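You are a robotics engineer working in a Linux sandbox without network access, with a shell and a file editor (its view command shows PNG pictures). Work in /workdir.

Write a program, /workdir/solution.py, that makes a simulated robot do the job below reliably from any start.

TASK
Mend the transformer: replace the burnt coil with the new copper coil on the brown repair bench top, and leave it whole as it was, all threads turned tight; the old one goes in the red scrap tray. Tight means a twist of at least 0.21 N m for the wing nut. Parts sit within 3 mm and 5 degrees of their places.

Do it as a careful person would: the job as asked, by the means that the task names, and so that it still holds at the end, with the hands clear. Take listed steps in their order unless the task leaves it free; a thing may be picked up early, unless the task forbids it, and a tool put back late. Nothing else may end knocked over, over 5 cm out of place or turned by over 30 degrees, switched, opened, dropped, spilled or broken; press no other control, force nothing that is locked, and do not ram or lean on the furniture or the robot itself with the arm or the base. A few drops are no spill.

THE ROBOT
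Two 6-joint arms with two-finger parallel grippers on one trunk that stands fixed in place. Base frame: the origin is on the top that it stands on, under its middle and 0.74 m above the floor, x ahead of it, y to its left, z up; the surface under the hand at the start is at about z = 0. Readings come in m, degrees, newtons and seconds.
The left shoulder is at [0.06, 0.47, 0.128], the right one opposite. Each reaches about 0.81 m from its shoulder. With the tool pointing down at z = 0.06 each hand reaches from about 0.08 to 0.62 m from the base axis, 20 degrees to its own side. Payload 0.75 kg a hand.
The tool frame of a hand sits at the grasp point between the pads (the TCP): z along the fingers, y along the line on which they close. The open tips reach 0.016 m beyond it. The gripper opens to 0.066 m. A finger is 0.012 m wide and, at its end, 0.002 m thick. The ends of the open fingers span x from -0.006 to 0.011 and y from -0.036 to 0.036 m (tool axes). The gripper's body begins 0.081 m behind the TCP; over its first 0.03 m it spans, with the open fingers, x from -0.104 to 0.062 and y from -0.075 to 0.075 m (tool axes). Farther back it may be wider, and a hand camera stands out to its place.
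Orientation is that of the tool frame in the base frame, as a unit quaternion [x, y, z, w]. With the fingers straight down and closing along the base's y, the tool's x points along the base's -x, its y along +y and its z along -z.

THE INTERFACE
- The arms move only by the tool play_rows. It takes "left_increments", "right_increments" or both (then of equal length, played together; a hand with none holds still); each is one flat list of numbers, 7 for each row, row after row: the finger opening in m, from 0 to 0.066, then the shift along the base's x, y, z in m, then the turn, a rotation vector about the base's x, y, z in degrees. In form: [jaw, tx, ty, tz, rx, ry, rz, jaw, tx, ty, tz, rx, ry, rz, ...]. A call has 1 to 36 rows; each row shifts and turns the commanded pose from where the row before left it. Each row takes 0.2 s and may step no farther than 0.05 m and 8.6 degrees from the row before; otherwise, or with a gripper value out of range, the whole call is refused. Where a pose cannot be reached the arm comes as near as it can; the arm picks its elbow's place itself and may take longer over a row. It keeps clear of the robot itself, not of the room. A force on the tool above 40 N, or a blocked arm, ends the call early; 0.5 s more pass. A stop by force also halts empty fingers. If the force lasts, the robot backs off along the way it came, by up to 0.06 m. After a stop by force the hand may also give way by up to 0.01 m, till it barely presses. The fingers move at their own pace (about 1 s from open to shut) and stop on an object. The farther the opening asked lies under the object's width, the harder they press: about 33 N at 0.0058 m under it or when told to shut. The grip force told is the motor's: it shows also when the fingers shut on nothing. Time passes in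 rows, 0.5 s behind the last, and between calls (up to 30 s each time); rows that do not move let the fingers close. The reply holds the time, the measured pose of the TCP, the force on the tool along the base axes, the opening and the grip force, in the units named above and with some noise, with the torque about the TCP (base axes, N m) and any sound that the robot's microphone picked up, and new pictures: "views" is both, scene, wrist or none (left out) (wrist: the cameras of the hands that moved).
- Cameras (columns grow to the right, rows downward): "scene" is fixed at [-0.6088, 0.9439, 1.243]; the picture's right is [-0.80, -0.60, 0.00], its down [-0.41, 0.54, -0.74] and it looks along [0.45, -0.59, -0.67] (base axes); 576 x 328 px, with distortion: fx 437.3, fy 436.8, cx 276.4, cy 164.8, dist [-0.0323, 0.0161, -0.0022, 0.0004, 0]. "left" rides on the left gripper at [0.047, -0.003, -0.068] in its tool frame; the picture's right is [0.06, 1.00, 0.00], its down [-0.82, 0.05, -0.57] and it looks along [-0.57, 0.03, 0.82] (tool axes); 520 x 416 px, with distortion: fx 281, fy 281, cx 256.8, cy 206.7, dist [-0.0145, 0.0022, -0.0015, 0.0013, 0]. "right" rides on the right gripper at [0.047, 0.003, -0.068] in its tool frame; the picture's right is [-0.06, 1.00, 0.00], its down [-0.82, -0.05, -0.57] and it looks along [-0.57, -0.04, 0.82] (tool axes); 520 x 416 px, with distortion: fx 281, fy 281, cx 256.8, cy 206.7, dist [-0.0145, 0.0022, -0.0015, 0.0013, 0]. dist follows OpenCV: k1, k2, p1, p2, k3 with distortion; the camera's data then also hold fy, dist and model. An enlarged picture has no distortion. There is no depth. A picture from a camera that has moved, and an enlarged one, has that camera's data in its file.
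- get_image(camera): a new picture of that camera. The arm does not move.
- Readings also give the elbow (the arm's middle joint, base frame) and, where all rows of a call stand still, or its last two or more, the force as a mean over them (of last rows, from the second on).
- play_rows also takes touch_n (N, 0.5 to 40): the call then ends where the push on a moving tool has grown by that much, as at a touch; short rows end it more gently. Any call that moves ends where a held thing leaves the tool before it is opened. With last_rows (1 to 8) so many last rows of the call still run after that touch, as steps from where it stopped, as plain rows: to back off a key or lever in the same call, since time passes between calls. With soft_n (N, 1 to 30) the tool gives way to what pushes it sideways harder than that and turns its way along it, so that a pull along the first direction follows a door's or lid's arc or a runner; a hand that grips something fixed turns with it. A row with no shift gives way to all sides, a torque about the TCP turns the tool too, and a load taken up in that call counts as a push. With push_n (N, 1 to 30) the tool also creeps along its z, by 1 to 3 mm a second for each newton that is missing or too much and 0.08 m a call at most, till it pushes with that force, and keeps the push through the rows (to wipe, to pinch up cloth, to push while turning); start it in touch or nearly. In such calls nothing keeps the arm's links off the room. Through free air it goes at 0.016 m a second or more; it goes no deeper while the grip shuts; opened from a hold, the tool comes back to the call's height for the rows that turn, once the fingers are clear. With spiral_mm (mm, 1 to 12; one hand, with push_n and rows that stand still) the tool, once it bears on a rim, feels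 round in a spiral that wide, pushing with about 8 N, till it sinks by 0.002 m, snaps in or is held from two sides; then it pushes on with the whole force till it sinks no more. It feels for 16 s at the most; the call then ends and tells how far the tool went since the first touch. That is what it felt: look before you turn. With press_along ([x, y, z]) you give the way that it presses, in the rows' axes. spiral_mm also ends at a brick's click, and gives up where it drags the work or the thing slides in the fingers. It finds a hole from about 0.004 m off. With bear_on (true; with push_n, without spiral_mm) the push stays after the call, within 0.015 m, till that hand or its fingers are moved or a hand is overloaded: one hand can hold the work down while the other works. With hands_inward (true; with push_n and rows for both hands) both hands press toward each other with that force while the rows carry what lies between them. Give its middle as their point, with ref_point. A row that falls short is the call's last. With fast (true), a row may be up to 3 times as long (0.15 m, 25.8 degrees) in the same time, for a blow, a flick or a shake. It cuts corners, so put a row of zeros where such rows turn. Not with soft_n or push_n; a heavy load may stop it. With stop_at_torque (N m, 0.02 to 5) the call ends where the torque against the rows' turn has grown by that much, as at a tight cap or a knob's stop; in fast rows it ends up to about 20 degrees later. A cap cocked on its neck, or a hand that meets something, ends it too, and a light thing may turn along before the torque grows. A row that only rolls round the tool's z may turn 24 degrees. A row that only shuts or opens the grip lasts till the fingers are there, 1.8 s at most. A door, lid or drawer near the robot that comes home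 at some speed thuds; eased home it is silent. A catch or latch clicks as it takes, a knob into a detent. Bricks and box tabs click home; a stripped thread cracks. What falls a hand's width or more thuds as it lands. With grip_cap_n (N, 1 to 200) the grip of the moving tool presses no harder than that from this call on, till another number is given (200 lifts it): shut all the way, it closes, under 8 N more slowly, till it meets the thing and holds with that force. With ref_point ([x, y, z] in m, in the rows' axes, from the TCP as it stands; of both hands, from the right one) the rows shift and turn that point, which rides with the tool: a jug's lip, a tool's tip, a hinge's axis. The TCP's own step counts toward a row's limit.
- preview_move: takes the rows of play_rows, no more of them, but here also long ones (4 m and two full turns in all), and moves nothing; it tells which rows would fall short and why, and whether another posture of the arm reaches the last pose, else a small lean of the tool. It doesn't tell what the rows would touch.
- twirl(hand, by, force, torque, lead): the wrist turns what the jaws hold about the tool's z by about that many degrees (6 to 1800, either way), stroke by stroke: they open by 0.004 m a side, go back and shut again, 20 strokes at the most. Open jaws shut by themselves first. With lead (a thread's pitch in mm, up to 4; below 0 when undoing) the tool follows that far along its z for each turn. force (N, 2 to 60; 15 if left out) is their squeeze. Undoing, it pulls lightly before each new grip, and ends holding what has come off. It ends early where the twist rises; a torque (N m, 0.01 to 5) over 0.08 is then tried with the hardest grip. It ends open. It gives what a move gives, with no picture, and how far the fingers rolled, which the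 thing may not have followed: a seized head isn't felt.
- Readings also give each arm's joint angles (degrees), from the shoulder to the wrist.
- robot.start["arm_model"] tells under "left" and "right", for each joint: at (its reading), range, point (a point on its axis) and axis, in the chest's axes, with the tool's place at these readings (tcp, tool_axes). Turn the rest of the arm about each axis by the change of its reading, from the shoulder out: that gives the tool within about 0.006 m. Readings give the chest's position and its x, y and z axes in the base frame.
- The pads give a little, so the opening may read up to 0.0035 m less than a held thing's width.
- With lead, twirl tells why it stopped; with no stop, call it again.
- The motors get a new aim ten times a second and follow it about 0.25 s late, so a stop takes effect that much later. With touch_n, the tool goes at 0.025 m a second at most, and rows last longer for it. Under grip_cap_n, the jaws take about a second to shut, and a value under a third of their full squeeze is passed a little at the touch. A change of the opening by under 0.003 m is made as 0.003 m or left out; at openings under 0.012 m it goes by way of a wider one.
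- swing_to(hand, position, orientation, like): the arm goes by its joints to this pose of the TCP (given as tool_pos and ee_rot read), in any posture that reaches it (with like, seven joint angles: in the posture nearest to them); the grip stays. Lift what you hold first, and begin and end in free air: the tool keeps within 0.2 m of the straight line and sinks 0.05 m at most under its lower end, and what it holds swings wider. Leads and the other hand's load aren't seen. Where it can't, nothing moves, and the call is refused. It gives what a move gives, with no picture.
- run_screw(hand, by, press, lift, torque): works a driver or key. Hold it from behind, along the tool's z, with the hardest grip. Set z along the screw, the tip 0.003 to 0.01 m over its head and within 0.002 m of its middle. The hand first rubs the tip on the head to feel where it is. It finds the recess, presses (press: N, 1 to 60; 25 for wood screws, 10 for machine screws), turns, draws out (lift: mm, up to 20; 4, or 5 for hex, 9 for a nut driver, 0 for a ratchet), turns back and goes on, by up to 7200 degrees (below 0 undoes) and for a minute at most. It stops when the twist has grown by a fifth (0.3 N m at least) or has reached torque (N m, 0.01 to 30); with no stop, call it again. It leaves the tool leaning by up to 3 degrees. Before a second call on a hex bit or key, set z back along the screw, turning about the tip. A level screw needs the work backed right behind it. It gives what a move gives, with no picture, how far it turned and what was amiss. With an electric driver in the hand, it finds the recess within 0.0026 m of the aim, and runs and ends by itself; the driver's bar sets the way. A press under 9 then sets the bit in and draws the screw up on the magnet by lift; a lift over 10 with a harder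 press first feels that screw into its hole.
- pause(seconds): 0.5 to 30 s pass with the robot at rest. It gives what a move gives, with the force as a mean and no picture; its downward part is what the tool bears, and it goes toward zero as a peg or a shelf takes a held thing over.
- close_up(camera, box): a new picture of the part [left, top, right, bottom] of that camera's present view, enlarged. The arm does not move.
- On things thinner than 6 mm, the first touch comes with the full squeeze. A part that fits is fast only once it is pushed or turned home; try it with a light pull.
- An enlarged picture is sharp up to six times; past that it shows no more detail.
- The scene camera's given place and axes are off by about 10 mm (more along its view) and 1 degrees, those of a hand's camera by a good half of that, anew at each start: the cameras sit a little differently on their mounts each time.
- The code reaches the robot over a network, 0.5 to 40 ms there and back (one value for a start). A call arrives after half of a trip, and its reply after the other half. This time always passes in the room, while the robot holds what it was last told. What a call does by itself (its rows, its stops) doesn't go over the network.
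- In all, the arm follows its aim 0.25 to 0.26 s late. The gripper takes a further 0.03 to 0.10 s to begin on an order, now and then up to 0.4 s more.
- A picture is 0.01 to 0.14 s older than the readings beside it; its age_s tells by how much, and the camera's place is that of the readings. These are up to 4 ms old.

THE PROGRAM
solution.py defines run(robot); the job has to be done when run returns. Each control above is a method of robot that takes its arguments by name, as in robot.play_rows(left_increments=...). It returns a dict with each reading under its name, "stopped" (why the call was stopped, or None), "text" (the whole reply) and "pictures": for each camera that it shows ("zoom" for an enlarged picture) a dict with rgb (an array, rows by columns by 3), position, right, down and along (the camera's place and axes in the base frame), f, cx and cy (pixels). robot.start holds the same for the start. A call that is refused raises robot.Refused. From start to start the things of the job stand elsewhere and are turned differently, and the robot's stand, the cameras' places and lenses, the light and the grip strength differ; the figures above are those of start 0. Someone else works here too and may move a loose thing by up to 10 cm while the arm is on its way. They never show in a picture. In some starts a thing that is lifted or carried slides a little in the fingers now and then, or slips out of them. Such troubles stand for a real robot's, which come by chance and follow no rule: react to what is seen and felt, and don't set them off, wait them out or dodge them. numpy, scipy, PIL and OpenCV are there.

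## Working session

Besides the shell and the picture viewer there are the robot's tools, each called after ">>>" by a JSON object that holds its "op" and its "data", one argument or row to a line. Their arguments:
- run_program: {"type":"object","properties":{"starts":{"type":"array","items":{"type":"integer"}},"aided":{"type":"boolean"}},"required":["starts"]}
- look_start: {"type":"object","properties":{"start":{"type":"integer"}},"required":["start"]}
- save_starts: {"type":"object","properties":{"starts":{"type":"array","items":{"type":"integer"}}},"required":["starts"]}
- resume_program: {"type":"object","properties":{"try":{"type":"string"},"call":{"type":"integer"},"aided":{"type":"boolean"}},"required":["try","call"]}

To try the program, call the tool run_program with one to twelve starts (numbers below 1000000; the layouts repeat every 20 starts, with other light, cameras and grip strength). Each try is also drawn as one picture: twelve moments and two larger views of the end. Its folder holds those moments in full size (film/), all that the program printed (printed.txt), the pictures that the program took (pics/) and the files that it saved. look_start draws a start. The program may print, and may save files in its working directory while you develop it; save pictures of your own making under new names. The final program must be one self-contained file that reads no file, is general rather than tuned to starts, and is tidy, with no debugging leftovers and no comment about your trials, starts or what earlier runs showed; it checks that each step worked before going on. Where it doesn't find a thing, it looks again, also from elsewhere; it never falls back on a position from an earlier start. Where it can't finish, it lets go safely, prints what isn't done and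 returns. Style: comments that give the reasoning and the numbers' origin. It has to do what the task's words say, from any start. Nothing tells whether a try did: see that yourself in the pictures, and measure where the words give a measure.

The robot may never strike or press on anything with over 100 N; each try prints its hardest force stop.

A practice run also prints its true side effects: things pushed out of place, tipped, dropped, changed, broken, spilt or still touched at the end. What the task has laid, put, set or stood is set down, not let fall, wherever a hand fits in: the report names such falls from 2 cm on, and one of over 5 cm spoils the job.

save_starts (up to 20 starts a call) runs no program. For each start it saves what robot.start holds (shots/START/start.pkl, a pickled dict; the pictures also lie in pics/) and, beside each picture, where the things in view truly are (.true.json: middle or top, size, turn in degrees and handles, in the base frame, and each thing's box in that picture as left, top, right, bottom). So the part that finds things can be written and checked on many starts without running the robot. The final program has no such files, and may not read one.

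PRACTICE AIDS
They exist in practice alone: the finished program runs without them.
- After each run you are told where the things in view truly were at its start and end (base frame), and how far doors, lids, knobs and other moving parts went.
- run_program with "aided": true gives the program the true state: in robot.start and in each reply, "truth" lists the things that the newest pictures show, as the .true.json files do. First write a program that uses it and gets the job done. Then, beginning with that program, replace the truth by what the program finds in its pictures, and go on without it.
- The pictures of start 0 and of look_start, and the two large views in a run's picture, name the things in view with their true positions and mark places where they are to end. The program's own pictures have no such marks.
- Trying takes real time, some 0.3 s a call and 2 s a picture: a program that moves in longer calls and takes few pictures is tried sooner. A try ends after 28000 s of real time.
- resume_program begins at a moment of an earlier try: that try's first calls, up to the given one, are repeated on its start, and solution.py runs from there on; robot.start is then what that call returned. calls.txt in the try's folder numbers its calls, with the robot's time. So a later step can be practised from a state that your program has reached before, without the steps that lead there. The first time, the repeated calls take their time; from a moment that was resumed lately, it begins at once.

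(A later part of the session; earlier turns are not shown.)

```bash
cd /workdir; cat dev/p4_cell.py
```

```text
# ---------------------------------------------------------------- hands and their errors

class Hand(Arm):
    """An arm whose true pose is kept known through its camera.

    It has 18 numbers in the cell's state: the offsets of the six joints, the shift and turn of the
    camera on its mount, and a remainder that holds only near the pose from which it was seen.
    """

    # The doubts at the start. The fingertips are 2 to 6 degrees from where they are read, mostly
    # through the wrist; a hand camera is off by half of the scene camera's 10 mm and 1 degree.
    SPREAD = np.r_[np.array([1.0, 0.8, 0.8, 2.5, 1.5, 2.5]) * DEG, [5 * MM] * 3, [0.6 * DEG] * 3,
                   np.array([0.5, 0.5, 0.8]) * MM, [0.2 * DEG] * 3]
    # Upper arm and forearm make 0.606 m; at this stretch the elbow is still bent by 25 degrees.
    REACH = 0.592

    def __init__(self, cell, side, first):
        super().__init__(cell, side)
        self.sign = np.sign(self.shoulder[1])
        self.own = slice(first, first + 18)
        picture = cell.robot.start['pictures'][side]
        self.lens = picture['f'], np.array([picture['cx'], picture['cy']]), np.array(picture['rgb'].shape[1::-1])
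        self.mount = inv(self.T) @ View(picture).T
        self.seen_from = self.T
        self.held, self.brown = None, None

    def fading(self, T):
        """The share of the remainder that still holds at T; sag and play change over some 15 cm."""
        d = gap(self.seen_from, T)
        return np.exp(-np.linalg.norm(d[:3]) / 0.15 - np.linalg.norm(d[3:]) / (120 * DEG))

    def tool(self, state=None):
        """Where the tool truly is."""
        e = (self.cell.state if state is None else state)[self.own]
        return moved(self.fk(self.q + e[:6]), e[12:] * self.fading(self.T))

    def twist(self):
        return self.polar(self.tool())[2]

    def eye(self, state=None):
        """The camera in the tool's frame."""
        return moved(self.mount, (self.cell.state if state is None else state)[self.own][6:12])

    def reading_for(self, T):
        """What the arm will read when the tool truly is at T."""
        e = self.cell.state[self.own]
        # The first and the last joint start from about the right angles, so that the posture stays the same.
        (azimuth, _, twist), was = self.polar(T), self.polar(self.T)
        q = self.q + e[:6]
        q[0] += wrap(azimuth - was[0]) * np.sign(self.axes[0, 2])
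        q[5] += (twist - was[2]) * np.sign(self.axes[5, 2])
        return self.fk(self.ik(moved(T, -e[12:] * self.fading(T)), q) - e[:6])

    # ------------------------------------------------------------ moving

    def aim(self, poses):
        stopped = super().aim(poses)
        if stopped and self.held:
            # A call ends some tenths of a second after its load has slipped out, that is two rows on.
            here = np.argmin([np.abs(gap(T, self.T) * [1, 1, 1, 0.1, 0.1, 0.1]).max() for T in poses])
            self.check_grip(gap(poses[here], poses[max(here - 2, 0)])[:3])
        return stopped

    def move(self, *stations, step=0.025):
        return self.go(*[self.reading_for(T) for T in stations], step=step)

    def place(self, T, **bounds):
        """Bring the tool to T, within the bounds for settling. Returns why it was stopped, if it was."""
        d = gap(self.tool(), T)
        far = np.linalg.norm(d[:3]) > 4 * MM or np.linalg.norm(d[3:]) > 2 * DEG
        return (far and self.move(T, step=0.012)) or self.settle(self.reading_for(T), **bounds)

    def route(self, T, height, round_about=False):
        """Stations from here up to the given height, round the shoulder, and down to T."""
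        start = self.tool()
        (a0, r0, t0), (a1, r1, t1) = self.polar(start), self.polar(T)
        z0, z1 = max(start[2, 3], height), max(T[2, 3], height)
        # High up, the wrist has some 20 degrees of lean left; more is taken up on the way down.
        leans = [rotvec(inv(down(0, heading_of(S))) @ S) for S in (start, T)]
        l0, l1 = (lean / max(1, np.linalg.norm(lean) / (20 * DEG)) for lean in leans)

        def station(s, radius, lowest):
            azimuth = a0 + s * wrap(a1 - a0)
            S = down(self.around(azimuth, radius, z0 + s * (z1 - z0)), azimuth + t0 + s * (t1 - t0))
            S = S @ pose(R=rot(l0 + s * (l1 - l0)))
            while self.stretch(S) > self.REACH and S[2, 3] > lowest + 5 * MM:
                S = shifted(S, -5 * MM * UP)
            return S

        # The mast is 0.47 m from the shoulder: a wide swing keeps to an arc that leaves room for hand and load.
        arc = (0.24, 0.3) if round_about or abs(wrap(a1 - a0)) > 15 * DEG else (0.0, 1.0)
        n = int(max(abs(t1 - t0) / (30 * DEG), abs(wrap(a1 - a0)) / (10 * DEG))) + 1
        low = min(start[2, 3], T[2, 3])
        swing = [station(s, np.clip(r0 + s * (r1 - r0), *arc), low) for s in np.arange(n + 1) / n]
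        stations = [start]
        for S in [station(0, r0, start[2, 3]), *swing, station(1, r1, T[2, 3])]:
            if np.abs(gap(stations[-1], S)).max() > 2 * MM:
                stations.append(S)
        return stations + [T]

    def reaches(self, poses):
        """Whether the arm can go through these poses, within its limits and clear of the robot."""
        route = [self.command] + [self.reading_for(T) for T in poses]
        rows = np.concatenate([np.r_[self.jaw, gap(a, b) / ROW_UNITS] for a, b in zip(route, route[1:])])
        reply = self.cell.call('preview_move', **{self.side + '_increments': rows.tolist()})
        return 'every row is in reach' in reply['text']

    def can_work_at(self, T):
        """Whether the arm can get to T, with 12 mm to spare toward its own shoulder and 4 mm downward."""
        spare = shifted(T, 12 * MM * self.inward(T) - 4 * MM * UP)
        return self.reaches(self.route(spare, 0.22, True)[1:] + [T])

    # ------------------------------------------------------------ holding

    def grip(self, width):
        return self.rows([np.r_[width, np.zeros(6)]] * 2)

    def hold(self, part):
        self.held, self.weight = part, part.weight if part else 0.0

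    def check_grip(self, back=0.0):
        """The jaws are sent 9 mm under a part's width, so if they get there, or press no more, it is gone."""
        if self.width < self.jaw + 2 * MM or self.squeeze < 8:
            note(self.cell, 'GRIP', self.width, self.squeeze)  #dev
            part = self.held
            part.T = shifted(self.tool() @ part.in_hand, back)
            self.hold(None)
            self.jaw = OPEN
            raise Missing(part)

    # ------------------------------------------------------------ seeing

    def look(self, point=None, times=2.0, whole=True):
        """New pictures: the whole view and, if a point is given, the part around it, enlarged."""
        self.cell.age(self)
        views = []
        if whole:
            views.append(View(self.cell.call('get_image', camera=self.side)['pictures'][self.side]))
        if point is not None:
            f, centre, size = self.lens
            C = apply(inv(self.tool() @ self.eye()), point)
            half = size / times / 2
            middle = np.clip(f * C[:2] / max(C[2], 0.01) + centre, half, size - half)
            box = [float(x) for x in np.r_[middle - half, middle + half]]
            views.append(View(self.cell.call('close_up', camera=self.side, box=box)['pictures']['zoom']))
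        return self.posed(views)

    def inspect(self, part, T):
        """Pictures of a part at T. Of a long one, the far end tells where it lies along its length."""
        if part.shape is TRAY:
            return self.look()
        if not part.long:
            return self.look(apply(T, part.centre), 3.0 if part.shape is NUT else 1.5)
        ends = apply(T, [[end * (part.size[0] / 2 - 0.008), 0, part.size[2]] for end in (-1, 1)])
        return self.look(min(ends, key=lambda end: end @ self.tool()[:3, 0]), 4.0)

    def posed(self, views, load=True):
        """Give the views the camera's true pose, and the fingers and their load as a cover."""
        cover = Shape().add(finger_shape(self.width), self.tool(), edges=False)
        if load and self.held is not None:
            cover.add(self.held.shape, self.tool() @ self.held.in_hand, edges=False)
        for view in views:
            view.T, view.cover, view.brown = self.tool() @ self.eye(), cover, self.brown or view.brown
        return views

    def learn_mount(self, views):
        """Learn how the camera sits from where the fingers show in its pictures."""
        fingers = finger_shape(self.width)
        fingers.solids = []
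        for view in views:
            view.T, view.cover = self.eye(), Shape()
        fit = self.cell.learn(fingers, views, lambda state: inv(self.eye(state)), np.zeros(3), 0.6)
        self.posed(views)
        return fit

    def learn_pose(self, views, without=None, least=0.45):
        """Learn where hand and transformer are to each other. The part given may be off its place, so it only hides."""
        cell = self.cell
        shape = cell.assembly(without)
        if without is not None:
            # The channel hides too much to do without, and is in its place until it has been moved.
            shape.add(without.shape, without.fitted, edges=without.shape is CHANNEL and not without.moved)
        fit = cell.learn(shape, views, lambda state: inv(self.tool(state) @ self.eye(state)) @ cell.core(state),
                         self.tool()[:3, 3], least)
        self.posed(views)
        return fit

    def learn_load(self, views):
        """Fit the held part in the hand: it can slide and swivel only in the plane of the pads."""
        part = self.held
        self.posed(views, load=False)
        # Closing, the pads have squared the part and brought it to their middle.
        tool, tips = self.tool(), np.array([0, 0, 0.012])
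        across = max(*part.in_hand[:3, :2].T, *-part.in_hand[:3, :2].T, key=lambda axis: axis[1])
        guess = pose(tips, rot(np.cross(across, [0, 1, 0]))) @ pose(-tips) @ part.in_hand
        guess[1, 3] = 0
        # A nut, held by its wing tips alone, can also twist about its own axis.
        twist = 8.0 if part.shape is NUT else 0.6
        turns = np.c_[np.cross([0, 1, 0], guess[:3, 2]), [0, 1, 0], guess[:3, 2]]
        axes = block_diag(tool[:3, :3], tool[:3, :3] @ turns)
        fits = []
        for wide in (1, 3):
            spread = wide * np.r_[np.array([3.0, 0.4, 2.5]) * MM, np.array([0.4, 4.0, twist]) * DEG]
            fits.append(part.fit(views, tool @ guess, axes * spread ** 2 @ axes.T, apply(tool, tips)))
            if fits[-1].match >= part.least + 0.1:
                break
        fit = max(fits, key=lambda f: f.match)
        fit.good = fit.match >= part.least - 0.05
        if fit.good:
            part.in_hand = inv(tool) @ fit.T
        self.posed(views)
        return fit


class Cell:
    """The robot and the parts. The state holds 18 errors for each hand and 6 for the transformer's pose."""

    def __init__(self, robot):
        self.robot = robot
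        self.hands = Hand(self, 'left', 0), Hand(self, 'right', 18)
        self.state = np.zeros(42)
        self.doubt = np.diag(np.r_[Hand.SPREAD, Hand.SPREAD, np.ones(6)] ** 2)
        self.core_guess = None
        self.bench = Bench()
        # Openings leave 5 mm or more on each side. The channel's web, 8 mm up, is what meets the studs.
        self.nuts = [Part(name + ' wing nut', NUT, at(x, 0, NUT_Z, np.pi / 2), (13, 33, 17),
                          opening=44, tips=4.5, entry=STUD_TOP, weight=0.1)
                     for name, x in (('right', STUD_X), ('left', -STUD_X))]
        self.channel = Part('clamp channel', CHANNEL, at(0, 0, CHANNEL_Z), (200, 35, 11),
                            opening=50, tips=3.5, entry=STUD_TOP - 8, weight=1.5)
        self.bar = Part('laminated bar', BAR, at(0, 0, BAR_Z), (160, 28, 16),
                        opening=40, tips=5, entry=SLEEVE_TOP, weight=3.0)
        *self.coils, self.new = (Part('coil', COIL, at(x, 0, COIL_Z), (46, 52, 52),
                                      opening=66, tips=36, entry=LEG_TOP, weight=1.5) for x in (*LEGS_X, 0))
        self.new.name, self.new.fitted, self.burnt = 'new coil', None, None
        self.tray = Part('scrap tray', TRAY, None, (150, 120, 30))
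        self.parts = [*self.nuts, self.channel, self.bar, *self.coils, self.new, self.tray]

    def call(self, name, **arguments):
        reply = getattr(self.robot, name)(**arguments)
        if 'left_tool_pos' in reply:
            for hand in self.hands:
                hand.read(reply)
            self.clock = reply['clock']  #dev
        return reply

    def core(self, state=None):
        """The transformer's pose."""
        return moved(self.core_guess, (self.state if state is None else state)[36:])

    def where(self, part):
        return part.T if part.fitted is None else self.core() @ part.fitted

    def above_core(self, point, margin=0.0):
        return bool(np.all(np.abs(apply(inv(self.core()), point)[:2]) < np.array([0.1, 0.028]) + margin))

    def assembly(self, without=None):
        """The transformer as it now is. Only what has never been moved is exact enough to steer by."""
        s = Shape().add(CORE)
        if self.bar.fitted is None:
            for x in LEGS_X:
                s.add(LEG, at(x))
        for part in self.parts:
            if part.fitted is not None and part is not without:
                s.add(part.shape, part.fitted, edges=part.shape is not NUT and not part.moved)
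        return s

    def reset_core(self, T):
        """Start afresh from a sighting of the transformer at T, which may be some centimetres off but stands level."""
        self.core_guess, self.state[36:] = level(T), 0
        self.doubt[36:], self.doubt[:, 36:] = 0, 0
        self.doubt[36:, 36:] = np.diag(np.r_[25 * MM, 25 * MM, 1 * MM, 0.15 * DEG, 0.15 * DEG, 4 * DEG] ** 2)

    def age(self, hand):
        """The filter's step from one look to the next: the hand's remainder fades, and the transformer may creep."""
        kept = np.ones(42)
        remainder = slice(hand.own.start + 12, hand.own.stop)
        kept[remainder] = 0.95 * hand.fading(hand.T)
        fresh = np.zeros(42)
        fresh[remainder] = (1 - kept[remainder] ** 2) * Hand.SPREAD[12:] ** 2
        fresh[[36, 37, 41]] = (0.15 * MM) ** 2, (0.15 * MM) ** 2, (0.05 * DEG) ** 2
        self.state = self.state * kept
        self.doubt = self.doubt * np.outer(kept, kept) + np.diag(fresh)
        hand.seen_from = hand.T

    def learn(self, shape, views, in_camera, pivot, least):
        """The filter's update: fit a shape whose pose in the camera's frame follows from the state."""
        camera = views[0].T
        guess = camera @ in_camera(self.state)

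        def offset(state):
            D = camera @ in_camera(state) @ inv(guess)
            return np.r_[apply(D, pivot) - pivot, rotvec(D)]

        def slopes(state):
            x = offset(state)
            return x, np.array([offset(state + 1e-5 * e) - x for e in np.eye(42)]).T / 1e-5

        # The search is somewhat wider than the filter's own doubt, in case that is too sure.
        x, G = slopes(self.state)
        spread = 2 * G @ self.doubt @ G.T + np.diag(np.r_[[0.7 * MM] * 3, [0.3 * DEG] * 3] ** 2)
        fit = Fit(shape, views[:1], guess, spread, pivot).search()
        if len(views) > 1:
            fit.views = views
            fit.refine()
        fit.good = fit.match >= least and fit.count >= 40
        if fit.good:
            # Take the search's prior out again, and trust no picture beyond what the shapes are good for.
            total = np.linalg.inv(fit.cov)
            finest = np.diag(np.r_[[0.05 * MM] * 3, [0.04 * DEG] * 3] ** 2)
            damping = np.linalg.inv(np.eye(6) + (total - fit.weight) @ finest)
            H, b = damping @ (total - fit.weight), damping @ total @ fit.x
            before, weight = self.state, np.linalg.inv(self.doubt)
            for k in range(3):
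                if k:
                    x, G = slopes(self.state)
                self.doubt = np.linalg.inv(weight + G.T @ H @ G)
                self.state = self.state + self.doubt @ (G.T @ (b - H @ x) - weight @ (self.state - before))
        return fit
```

```bash
cd /workdir; sed -n 1,480p dev/p5_job.py
```

```text
# ---------------------------------------------------------------- planning
#
# Grips, places and ways are chosen by costs. Each term is the square of how far something goes
# beyond what is comfortable, in units of what is a slight drawback: 1 is slight, 100 is out.

# A height for loads that clears the studs by 2 cm.
SAFE = 0.135


def excess(x):
    return np.maximum(x, 0) ** 2


def outside(P, T, size):
    """How far the points P lie outside a box that stands on the pose T."""
    out = np.abs(apply(inv(T), P) - UP * size[2] / 2) - size / 2
    return np.linalg.norm(np.maximum(out, 0), axis=-1) + np.minimum(out.max(-1), 0)


# A way to handle a part is given up from this cost on, which is that of a finger 2 mm deep in something known.
DEAREST = 120


class Planner(Cell):
    """Chooses hands, grips, places and ways that keep clear of everything."""

    def distance(self, P, without=None):
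        """How far the points P are from the transformer, the tray and all parts but the given one."""
        room = np.ones(P.shape[:-1])
        if self.core_guess is None:
            return room
        # Base plate, lower yoke, legs and studs.
        for x, size in ((0, (200, 84, 4.5)), (0, (160, 49, COIL_Z)), (0, (132, 28, LEG_TOP)),
                        (-STUD_X, (10, 10, STUD_TOP)), (STUD_X, (10, 10, STUD_TOP))):
            room = np.minimum(room, outside(P, self.core() @ at(x), np.array(size) * MM))
        for part in self.parts:
            T = self.where(part)
            if part is not without and T is not None:
                distance = outside(P, T, part.size)
                if part is self.tray:
                    hollow = outside(P, T @ at(0, 0, 4), np.array([144, 114, 500]) * MM)
                    distance = np.maximum(distance, -hollow)
                room = np.minimum(room, distance)
        return room

    def clearance(self, P, without=None):
        """How far the points P are from everything on the bench but the given part."""
        return np.minimum(self.bench.clearance(P), self.distance(P, without))

    def crowding(self, poses, points, want, without=None):
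        """A cost for each pose: 1 where the points riding on it lack 1 cm of the wanted room, 4 for 2 cm."""
        poses = np.array(poses)
        P = points @ poses[:, :3, :3].transpose(0, 2, 1) + poses[:, None, :3, 3]
        return excess((want - self.clearance(P, without).min(1)) / 0.01)

    @staticmethod
    def strain(hand, T):
        """A cost for an arm that is near a limit at T or once it has lifted a part from there."""
        _, radius, twist = hand.polar(T)
        stretch = hand.stretch(pose([*T[:2, 3], 0.19], T))
        # Well beyond its reach at that height, the hand could not clear the transformer on its way.
        stretched, too_low = (stretch - 0.555) / 0.02, (stretch - hand.REACH - 0.03) / 0.002
        folded = (0.22 - radius) / 0.05
        # The last joint ends at 175 degrees.
        twisted, at_stop = (abs(twist) - 70 * DEG) / (50 * DEG), (abs(twist) - 150 * DEG) / (3 * DEG)
        # A tool that leans away from the shoulder straightens the wrist, whose first and last axes then fall together.
        straight = (T[:2, 2] @ -hand.inward(T)[:2] - 0.3) / 0.08
        return excess(np.array([stretched, too_low, folded, twisted, at_stop, straight])).sum()

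    @staticmethod
    def stoop(T):
        """A cost for a tool that leans so far that the hand's body nears the bench."""
        points = hand_points(OPEN)
        body = apply(T, points[points[:, 2] < -0.04])
        return (excess((0.018 - body[:, 2].min()) / 0.005) + excess((tilt_of(T) - 45 * DEG) / DEG)
                + 1e4 * (T[2, 2] > 0))

    def effort(self, hand, part, T, opening=None):
        """The cost of having the tool at T to take, leave or push the part."""
        P = apply(T, hand_points(opening or part.opening, 10))
        known, mapped = self.distance(P, part).min(), self.bench.clearance(P).min()
        # The map errs by a centimetre on the safe side, but what is known to be in the way is in the way.
        return (excess((0.02 - min(known, mapped)) / 0.01) + excess(-mapped / 0.002)
                + excess((0.005 - known) / 0.0006) + self.strain(hand, T) + self.stoop(T))

    def best_way(self, hand, part, T, grip):
        """The cost and the pose of the part at T or at T after half a turn, whichever is better with this grip."""
        # Every part is the same both ways round; still, one that was in before had better go back as it was.
        ways = [(self.effort(hand, part, S @ grip) + extra, S)
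                for S, extra in ((T, 0.0), (T @ HALF_TURN, 8.0 * part.long))]
        return min(ways, key=lambda way: way[0])

    @staticmethod
    def facing(hand, T, grip, twist):
        """T or T after half a turn, whichever gives the wrist more nearly this twist with this grip."""
        return min(T, T @ HALF_TURN, key=lambda S: abs(hand.polar(S @ grip)[2] - twist))

    def grip_options(self, hand, part, T, goal):
        """The grips with which this hand might take the part from T: their later costs, and if they are makeshift."""
        parking = self.parking(hand, part, part.grip())[0][0]
        onward = [(cost + (parking if goal is None else self.best_way(hand, part, goal, grip)[0]), grip)
                  for grip, cost in part.working_grips()]
        toppled = excess((tilt_of(T) - 20 * DEG) / (5 * DEG)) + 1e4 * (T[2, 2] < 0)
        for cost, grip in onward:
            yield cost + toppled, grip, False
        if part.fitted is not None:
            return
        detour = 15 + parking + min(cost for cost, _ in onward)
        for grip, cost in part.makeshift_grips():
            tool = T @ grip
            if tool[2, 2] < -0.65:
                touch, rest = part.landing(grip)
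                # With each detour it matters more that the next one leaves the part upright.
                cost += 8 * (1 + part.detours) * (1 - rest[2, 2]) + (tilt_of(inv(rest) @ touch) / (20 * DEG)) ** 2
                # The jaws had better close along a level line, above all on a nut, which is so low.
                cost += (tilt_of(tool) / (35 * DEG)) ** 2 + (tool[2, 1] / (0.15 if part.shape is NUT else 0.4)) ** 2
                yield detour + cost + self.stoop(touch @ grip), grip, True

    def grips(self, part, T, goal):
        """The ways to take the part from T, best first: cost, hand, grip, and if it has to be laid down on the way."""
        options = [(cost + self.effort(hand, part, T @ grip) + part.misses(T @ grip), hand, grip, makeshift)
                   for hand in self.hands for cost, grip, makeshift in self.grip_options(hand, part, T, goal)]
        return sorted(options, key=lambda option: option[0])

    def pushes(self, part, goal):
        """The ways to slide a part on the bench to where it can be taken, best first: cost, hand, tool, stroke."""
        options, T = [], self.where(part)
        for way, tools in part.pushes():
            starts = [(self.effort(hand, part, T @ tool, PUSHING) + part.misses(T @ tool), hand, tool)
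                      for hand in self.hands for tool in tools]
            starts = [start for start in starts if start[0] < DEAREST]
            for length in (0.05, 0.08, 0.12) if starts else []:
                # On its way the part may stay as near to things as it is, but it must not push them.
                room = [self.clearance(apply(shifted(T, way * s), part.corners), part).min()
                        for s in np.arange(0, length + MM, 0.01)]
                later = (excess((min(room[0], 0.01) - min(room)) / 0.001) + length / 0.02
                         + self.grips(part, shifted(T, way * length), goal)[0][0] / 2)
                options += [(cost + later + self.effort(hand, part, shifted(T @ tool, way * length), PUSHING),
                             hand, tool, way * length) for cost, hand, tool in starts]
        return sorted(options, key=lambda option: option[0])

    def choose(self, part, options):
        """The first of these ways, less its cost, that is cheap enough and that the arm can reach."""
        for cost, hand, grip, more in options[:60]:
            if cost > DEAREST:
                break
            self.use(hand)
            if hand.can_work_at(self.where(part) @ grip):
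                note(self, 'plan', part.name, '#%d %.1f' % (sum(o[0] < cost for o in options), cost), hand.side, more, 'twist %.0f tilt %.0f lean %.0f' % (hand.polar(self.where(part) @ grip)[2] / DEG, tilt_of(self.where(part) @ grip) / DEG, np.arccos(-grip[2, 2]) / DEG))  #dev
                return hand, grip, more
        note(self, 'NO PLAN', np.array([o[0] for o in options[:8]]))  #dev
        return None

    def parking(self, hand, part, grip):
        """The costs and the poses of the best free places on the bench where this hand can lay the part."""
        touch, rest = part.landing(grip)
        tool, spots, costs = touch @ grip, [], []
        for twist in np.arange(-100, 101, 25) * DEG:
            turn = twist - heading_of(tool)
            # Neither this grip nor the next one, on a part that still lies, should lean away from the shoulder.
            outward = rz(turn)[0] @ np.c_[tool[:3, 2], -rest[:3, 2]]
            awkward = 0.3 * twist ** 2 + excess((outward - 0.1) / 0.15).sum()
            for azimuth in np.arange(-95, 96, 4) * DEG - hand.sign * np.pi / 2:
                R = rz(azimuth + turn)
                for radius in np.arange(0.22, 0.47, 0.02):
                    spots.append(pose(hand.around(azimuth, radius, 0), R))
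                    costs.append(awkward + excess((0.28 - radius) / 0.1))
        # The nearer the transformer, the better the hand knows its own place.
        spots = np.array(spots)
        costs += np.linalg.norm(spots[:, :3, 3] - self.core()[:3, 3], axis=1) / 0.4
        costs += self.crowding(spots, part.footprint(), 0.045, part)
        best = np.argsort(costs)[:1500]
        spots, costs = spots[best], costs[best]
        # The hand needs room as it is now, and as it will lean over the top of a part that still lies.
        leaning = pose(tool[:3, 3], rot(np.cross(UP, rest[:3, 2]) * 35 * DEG) @ down(0, heading_of(tool))[:3, :3])
        P = np.vstack([apply(T, hand_points(part.opening)) for T in (tool, leaning)])
        costs += self.crowding(spots, P, 0.035, part)
        return [(costs[k], spots[k]) for k in np.argsort(costs)[:40]]

    def fly(self, hand, T, height):
        """Bring the tool to T, no lower on the way than the height, and higher where things stand in it."""
        points = hand_points(max(hand.width, hand.jaw))
        if hand.held:
            load = np.vstack([hand.held.footprint(), hand.held.corners])
            points = np.vstack([points, apply(hand.held.in_hand, load)])

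        def cost(route):
            poses = [moved(A, gap(A, B) * s) for A, B in zip(route[1:-2], route[2:-1])
                     for s in np.linspace(0, 1, 2 + int(apart(A, B) / 0.03))] + route[1:2]
            length = sum(apart(A, B) for A, B in zip(route, route[1:]))
            return self.crowding(poses, points, 0.02).max() + max(S[2, 3] for S in route) / 0.1 + length / 2

        for _ in range(3):
            routes = sorted((hand.route(T, height + extra, round_about) for round_about in (False, True)
                             for extra in np.arange(0, max(0.37 - height, 0.01), 0.03)), key=cost)
            usable = (route for route in routes if cost(route) < cost(routes[0]) + 3 and hand.reaches(route[1:]))
            route = next(usable, routes[0])
            note(self, ' fly %s #%d top %.3f cost %.1f' % (hand.side, [r is route for r in routes].index(True), max(S[2, 3] for S in route), cost(route) - max(S[2, 3] for S in route) / 0.1))  #dev
            stopped = hand.move(*route[1:])
            if hand.held:
                hand.check_grip()
            if not stopped or (stopped == SHORT and apart(hand.tool(), T) < 0.03):
                return
            note(self, 'STOPPED', stopped)  #dev
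            # Back off and try a higher way.
            hand.move(shifted(hand.tool(), 0.03 * (hand.inward(hand.tool()) + UP)))
            height = max(height, hand.tool()[2, 3]) + 0.02
        raise Failed('the way of the %s hand is blocked' % hand.side)

    def rest(self, hand):
        """Take the hand up and toward its own shoulder, clear of the work and of the other hand."""
        T = down([0.14, hand.sign * 0.28, 0.24], -hand.sign * 75 * DEG)
        if apart(hand.tool(), T) > 0.075:
            self.fly(hand, T, 0.2)

    def use(self, hand):
        """Only one hand works at a time; the other waits on its own side."""
        for other in self.hands:
            if other is not hand:
                self.rest(other)


# ---------------------------------------------------------------- looking

def overhead(hand):
    """A height from which a hand can look round, above all that is on the map, with a load too."""
    return 0.31 + 0.045 * bool(hand.held)


class Scout(Planner):
    """Finds the things of the job, and finds them again when they have got away."""

    def sketch(self):
        """The transformer's main outlines, enough for a first search."""
        s = Shape().box((-100, 100), (-42, 42), (0, 4.5), edges='t')
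        if self.channel.fitted is None:
            return s.box((-78, 78), (-26, 26), (4.5, 78), edges='t')
        return s.box((-80, 80), (-26, 26), (4.5, 78), edges='').box((-100, 100), (-17.5, 17.5), (88, 99), edges='t')

    def find_core(self):
        """Look from both sides until two pictures agree on it, which the leaflet's drawings cannot make them do."""
        sightings = []
        # The viewpoints move over the part of the bench that both hands reach.
        for x, turn in ((0.16, 88), (0.22, 110), (0.1, 65), (0.28, 85), (0.05, 95), (0.16, 40)):
            fresh = []
            for hand in self.hands:
                self.fly(hand, down([x, hand.sign * 0.26, overhead(hand)], -hand.sign * turn * DEG), 0.31)
                view = hand.look()[0]
                hand.brown = hand.brown or (view.wood[0], 0.05)
                spread = np.r_[8 * MM, 8 * MM, 15 * MM, 4 * DEG, 4 * DEG, 5 * DEG]
                fits = [Fit(self.assembly(), [view], T, spread, apply(T, UP * 0.06)).search()
                        for T in hunt(self.sketch(), view)]
                fit = max(fits, key=lambda f: f.match, default=None)
                note(self, 'sighting', hand.side, [(round(f.match, 2), f.T[:2, 3].round(3).tolist()) for f in fits])  #dev
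                keep(self, 'sight', [view], [(self.assembly(), fit.T)] if fit else [])  #dev
                if fit and fit.match > 0.54:
                    fresh.append((fit, hand, view))
                    sightings.append(fit)
            fresh.sort(key=lambda sighting: -sighting[0].match)
            for fit, _, _ in fresh:
                # Before they are calibrated, the hands may differ by some centimetres.
                if sum(np.linalg.norm(gap(fit.T, other.T)[:2]) < 0.06 for other in sightings) >= 2:
                    # Both ends look alike: x is first taken to the robot's right, and then kept.
                    before = at(0, turn=-np.pi / 2) if self.core_guess is None else self.core()
                    self.reset_core(fit.T if fit.T[:3, 0] @ before[:3, 0] > 0 else fit.T @ HALF_TURN)
                    for _, hand, view in fresh:
                        hand.learn_pose([view], least=0.55)
                    note(self, 'learnt', mmdeg(gap(np.eye(4), self.core())))  #dev
                    return
        raise Failed('the transformer is nowhere to be seen')

    def calibrate(self, hand):
        """Three views of the transformer's near end, at different twists, teach the hand its errors. Returns them."""
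        self.use(hand)
        end = np.sign(apply(inv(self.core()), hand.shoulder)[0])
        heading, mounted, good = hand.polar(self.core() @ at(end * 136))[0], False, []
        for x, z, twist in ((136, 200, 0), (86, 170, 80), (86, 170, -80), (110, 190, 40), (110, 190, -40)):
            viewpoint = down((self.core() @ at(end * x, 0, z))[:3, 3], heading + twist * DEG)
            hand.move(*hand.route(viewpoint, z * MM)[1:])
            views = hand.look()
            if not mounted:
                for side in (-1, 1):
                    views += hand.look(apply(hand.tool(), [0, side * 0.04, 0]), 2, whole=False)
                mounted = hand.learn_mount(views).good
            fit = hand.learn_pose(views[:1], least=0.5)
            note(self, 'pose', mounted, fit.match, mmdeg(fit.x))  #dev
            keep(self, 'cal', views[:1], [(self.assembly(), self.core())])  #dev
            if fit.good:
                good.append(views[0])
            elif not good:
                break
            if mounted and len(good) >= 3:
                return good
        raise Lost()

    def scan(self, hand):
        """Views of the hand's half of the bench: from three places, with the camera turned all round."""
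        self.use(hand)
        for x, y, twists in ((0.31, 0.2, (90, 135)), (0.17, 0.25, (135, 45, -45, -135)),
                             (-0.1, 0.25, (-135, -45, 45, 135))):
            p = [x, hand.sign * y, overhead(hand)]
            for twist in twists:
                self.fly(hand, down(p, hand.polar(pose(p))[0] - hand.sign * twist * DEG), p[2])
                yield hand.look()[0]

    def circle(self, part, place):
        """Whole views all round a place, from as low as the hand can turn there, and those that suit the part."""
        hand = self.nearest(pose(place))
        self.use(hand)
        azimuth, radius, _ = hand.polar(pose(place))
        heights = np.linspace(0.18, 0.33, 6) + 0.045 * bool(hand.held)
        looks = []
        for twist in np.array([0, 75, -75]) * DEG:
            poses = [down(hand.around(azimuth, np.clip(radius, 0.24, 0.46), z), azimuth + twist) for z in heights]
            self.fly(hand, poses[self.crowding(poses, hand_points(OPEN), 0.02).argmin()], 0.18)
            looks.append(hand.look(place if part.shape is NUT else None, 3.0))
            if self.above_core(place, 0.08):
                hand.learn_pose(looks[-1], least=0.55)
        return [look[0] for look in looks], [look[-1] for look in looks]

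    def nearest(self, T):
        return min(self.hands, key=lambda hand: hand.polar(T)[1])

    def credible(self, part, T, view):
        """Whether the part can be what the view shows at T: borne by something, no other part, and of its colour."""
        centre = apply(T, part.centre)
        if self.above_core(centre) != (part.shape.bottom(T) > 0.015):
            return False
        if any(other is not part and other.shape is part.shape and self.where(other) is not None
               and np.linalg.norm(apply(self.where(other), other.centre) - centre) < 0.025 for other in self.parts):
            return False
        if part.shape is COIL and self.upset([view], T):
            return False
        if part.long:
            # Bar and channel are of much the same shape, but only the bar is far less yellow than the bench.
            P = apply(T, part.centre + np.outer(np.linspace(-0.07, 0.07, 15), [1, 0, 0]))
            P = P[view.shows(P)]
            return len(P) > 0 and (view.tint(P)[1] < -0.1) == (part.shape is BAR)
        # The tray and copper wire are clearly redder than the bench; a sound flange is paler.
        if part is self.tray:
            return view.tint(apply(T, 0.5 * part.footprint()))[0] > 0.2
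        if part is self.new and tilt_of(T) > 45 * DEG:
            return view.tint(apply(T, np.outer([12, 19, 26, 33, 40], UP) * MM) + UP * 0.022)[0] > 0.15
        if part is self.new:
            _, yellow, bright = view.tint(apply(T if T[2, 2] > 0 else T @ END_FOR_END, FLANGE))
            return bright > 0.1 and yellow < 0.1
        return True

    @staticmethod
    def upset(views, T, margin=0.0):
        """Whether a coil seen at T has its pins at the other end. A hidden end counts as a little above chance."""
        return evidence(PINS, views, T @ END_FOR_END, 0.4) > evidence(PINS, views, T, 0.4) + margin

    def spot(self, part, views, starts, slant=1.5 * DEG):
        """The best pose of the part that two views agree on, which no drawing of it can make them do."""
        found = []
        for view in views:
            for T in starts(view):
                spread = np.r_[6 * MM, 6 * MM, 4 * MM, slant, slant, 8 * DEG]
                fit = part.fit([view], T, spread, apply(T, part.centre), number=600, best=2)
                # Among so many tries chance does better, so the match has to be better too.
                if fit.match < part.least + 0.15 or fit.count < 20 or not self.credible(part, fit.T, view):
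                    continue
                centre = apply(fit.T, part.centre)
                others = [other for other in views if other is not view and other.shows(centre[None])[0]]
                others.sort(key=lambda other: np.linalg.norm(other.T[:3, 3] - centre))
                spread[3:] = min(slant, 4 * DEG), min(slant, 4 * DEG), 4 * DEG
                checks = [Fit(part.shape, [other], fit.T, spread, centre).search(600, 2) for other in others[:4]]
                second = max((check.match for check in checks if check.count >= 20), default=0.0)
                note(self, '   spot', part.name, '%.2f n%d' % (fit.match, fit.count), mmdeg(gap(np.eye(4), fit.T)), np.array([check.match for check in checks]))  #dev
                if second > part.least + 0.12:
                    sunk = excess((-part.shape.bottom(fit.T) - 5 * MM) / 0.02)
                    found.append((fit.match + second - sunk, fit.T))
            if found and max(score for score, _ in found) > 1.55:
                break
        return max(found, key=lambda pair: pair[0])[1] if found else None

    def strangers(self, views):
        """Places where two views show something on bench that was bare and should be in plain sight."""
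        # The map's area in steps of 4 mm, fine enough for a nut.
        P = Bench.CORNER + np.stack(np.indices((225, 275, 1)), -1)[:, :, 0] * 0.004 + UP * 3 * MM
        votes = 0
        for view in views:
            odd, bare = view.cluttered(P)
            sight = P[odd] + np.linspace(0, 0.8, 20)[:, None, None] * (view.T[:3, 3] - P[odd])
            odd[odd] = self.clearance(sight).min(0) > 6 * MM
            votes = votes + odd - 1.0 * bare
        labels, n = ndimage.label(votes >= 2)
        return [P[labels == k].mean(0) for k in range(1, n + 1) if np.sum(labels == k) >= 4]

    def shade(self, coil, views):
        """How bright those strips of a fitted coil's flange are that show beside the channel."""
        channel = Shape().add(CHANNEL, self.where(self.channel))
        P = apply(self.where(coil), FLANGE[np.abs(FLANGE[:, 1]) > 0.02])
        strips = [(view, P[view.shows(P) & ~channel.hides(view.T[:3, 3], P)]) for view in views]
        return np.median([view.tint(strip)[2] for view, strip in strips if len(strip)] or [np.inf])

    def survey(self):
        """Map the bench, tell the burnt coil by its dark flange, and find the tray and the new coil."""
        views, close = [], []
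        for hand in self.hands:
            taught = self.calibrate(hand)
            close += taught
            views += taught[:1] + list(self.scan(hand))
        self.burnt = min(self.coils, key=lambda coil: self.shade(coil, close))
        self.burnt.name, self.new.seat = 'burnt coil', self.burnt.seat
        note(self, 'shades', np.array([self.shade(coil, close) for coil in self.coils]))  #dev
        for view in views:
            self.bench.carve(view)
        self.bench.forget(self.core(), np.array([0.2, 0.084]))
        for part in (self.tray, self.new):
            T = self.spot(part, views, lambda view: hunt(part.shape, view, most=3))
            if T is None:
                self.locate(part, self.core())
            else:
                part.T = level(T)
            self.bench.forget(part.T, part.size)
            note(self, 'found', part.name, mmdeg(gap(np.eye(4), part.T)))  #dev

    def perched(self, part, views, near):
        """The pose of a part that has fallen from near into its seat or, at any slant, on the transformer's top."""
        for view in views:
            view.cover = Shape().add(view.cover).add(self.assembly(), self.core(), edges=False)
        # A long part can only roll about its length there; a coil can hang on a leg any way.
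        if part.long:
            top, steps = 88, [(0, 0), (0, 18), (0, -18)]
            turns = [(roll, 0) for roll in (0, 30, -30, 60, -60, 90, -90)]
        else:
            top, steps = 70, [(0, 0), (25, 0), (-25, 0)]
            turns = [(0, 0)] + [(a * turn, b * turn) for turn in (25, 55, 90)
                                for a, b in ((0, 1), (0, -1), (1, 0), (-1, 0))]
        guesses = [self.core() @ part.seat] + [level(near) @ at(*step, top) @ part.lying(np.radians([*turn, 0]))
                                               for step in steps for turn in turns]
        spread = np.r_[9 * MM, 9 * MM, 8 * MM, 13 * DEG, 4 * DEG if part.long else 13 * DEG, 6 * DEG]
        # The transformer is full of edges, so all the views have to match at once. A pose that hides half of the
        # part in it matches more easily, so the lead over chance (0.4) counts with the root of the points seen.
        best, found = 0.0, None
        for T in guesses:
            fit = Fit(part.shape, views, T, spread_along(level(near), spread), apply(T, part.centre)).search()
            score = (fit.match - 0.4) * np.sqrt(fit.count) * (fit.match > 0.55 and fit.count > 500)
            if score > best and any(self.credible(part, fit.T, view) for view in views):
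                best, found = score, fit.T
                note(self, '   perched %.2f n%d' % (fit.match, fit.count), mmdeg(gap(np.eye(4), inv(self.core()) @ fit.T)))  #dev
            if best > 10:
                break
        return found

    def search(self, part, near):
        """Look round the pose near for the part, lying any way up on the transformer or on the bench."""
        on_core = part is not self.tray and self.above_core(near[:3, 3], 0.08)
        # Only a nut is small enough to lie flat anywhere on the transformer.
        heights = [0.0, part.seat[2, 3]] if on_core and part.shape is NUT else [0.0]
        place = np.r_[near[:2, 3], heights[-1] * self.above_core(near[:3, 3])]
        wide, close = self.circle(part, place)
        # A thing may be moved by 10 cm; a nut's enlarged views cover less, and the whole ones show the rest.
        circle = place, 0.045 if part.shape is NUT else 0.13

        def starts(view):
            if heights[-1]:
                yield self.core() @ part.seat
            for rest in part.rests():
                for z in heights:
                    yield from hunt(part.shape, view, shifted(rest, UP * z), 2, circle)

        T = self.perched(part, close, near) if on_core and part.shape is not NUT else None
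        if T is None:
            T = self.spot(part, close, starts, 1.5 * DEG if part is self.tray else 8 * DEG)
        keep(self, 'search', close, [] if T is None else [(part.shape, T)])  #dev
        return T, wide

    def locate(self, part, near):
        """Find a part again: where it was, where something new lies round there, and then all over the bench."""
        part.T = part.fitted = None
        T, views = self.search(part, near)
        for hand in [None, *sorted(self.hands, key=lambda hand: hand.polar(near)[1])]:
            if T is None and hand:
                views = list(self.scan(hand))
                if part.shape is not NUT:
```

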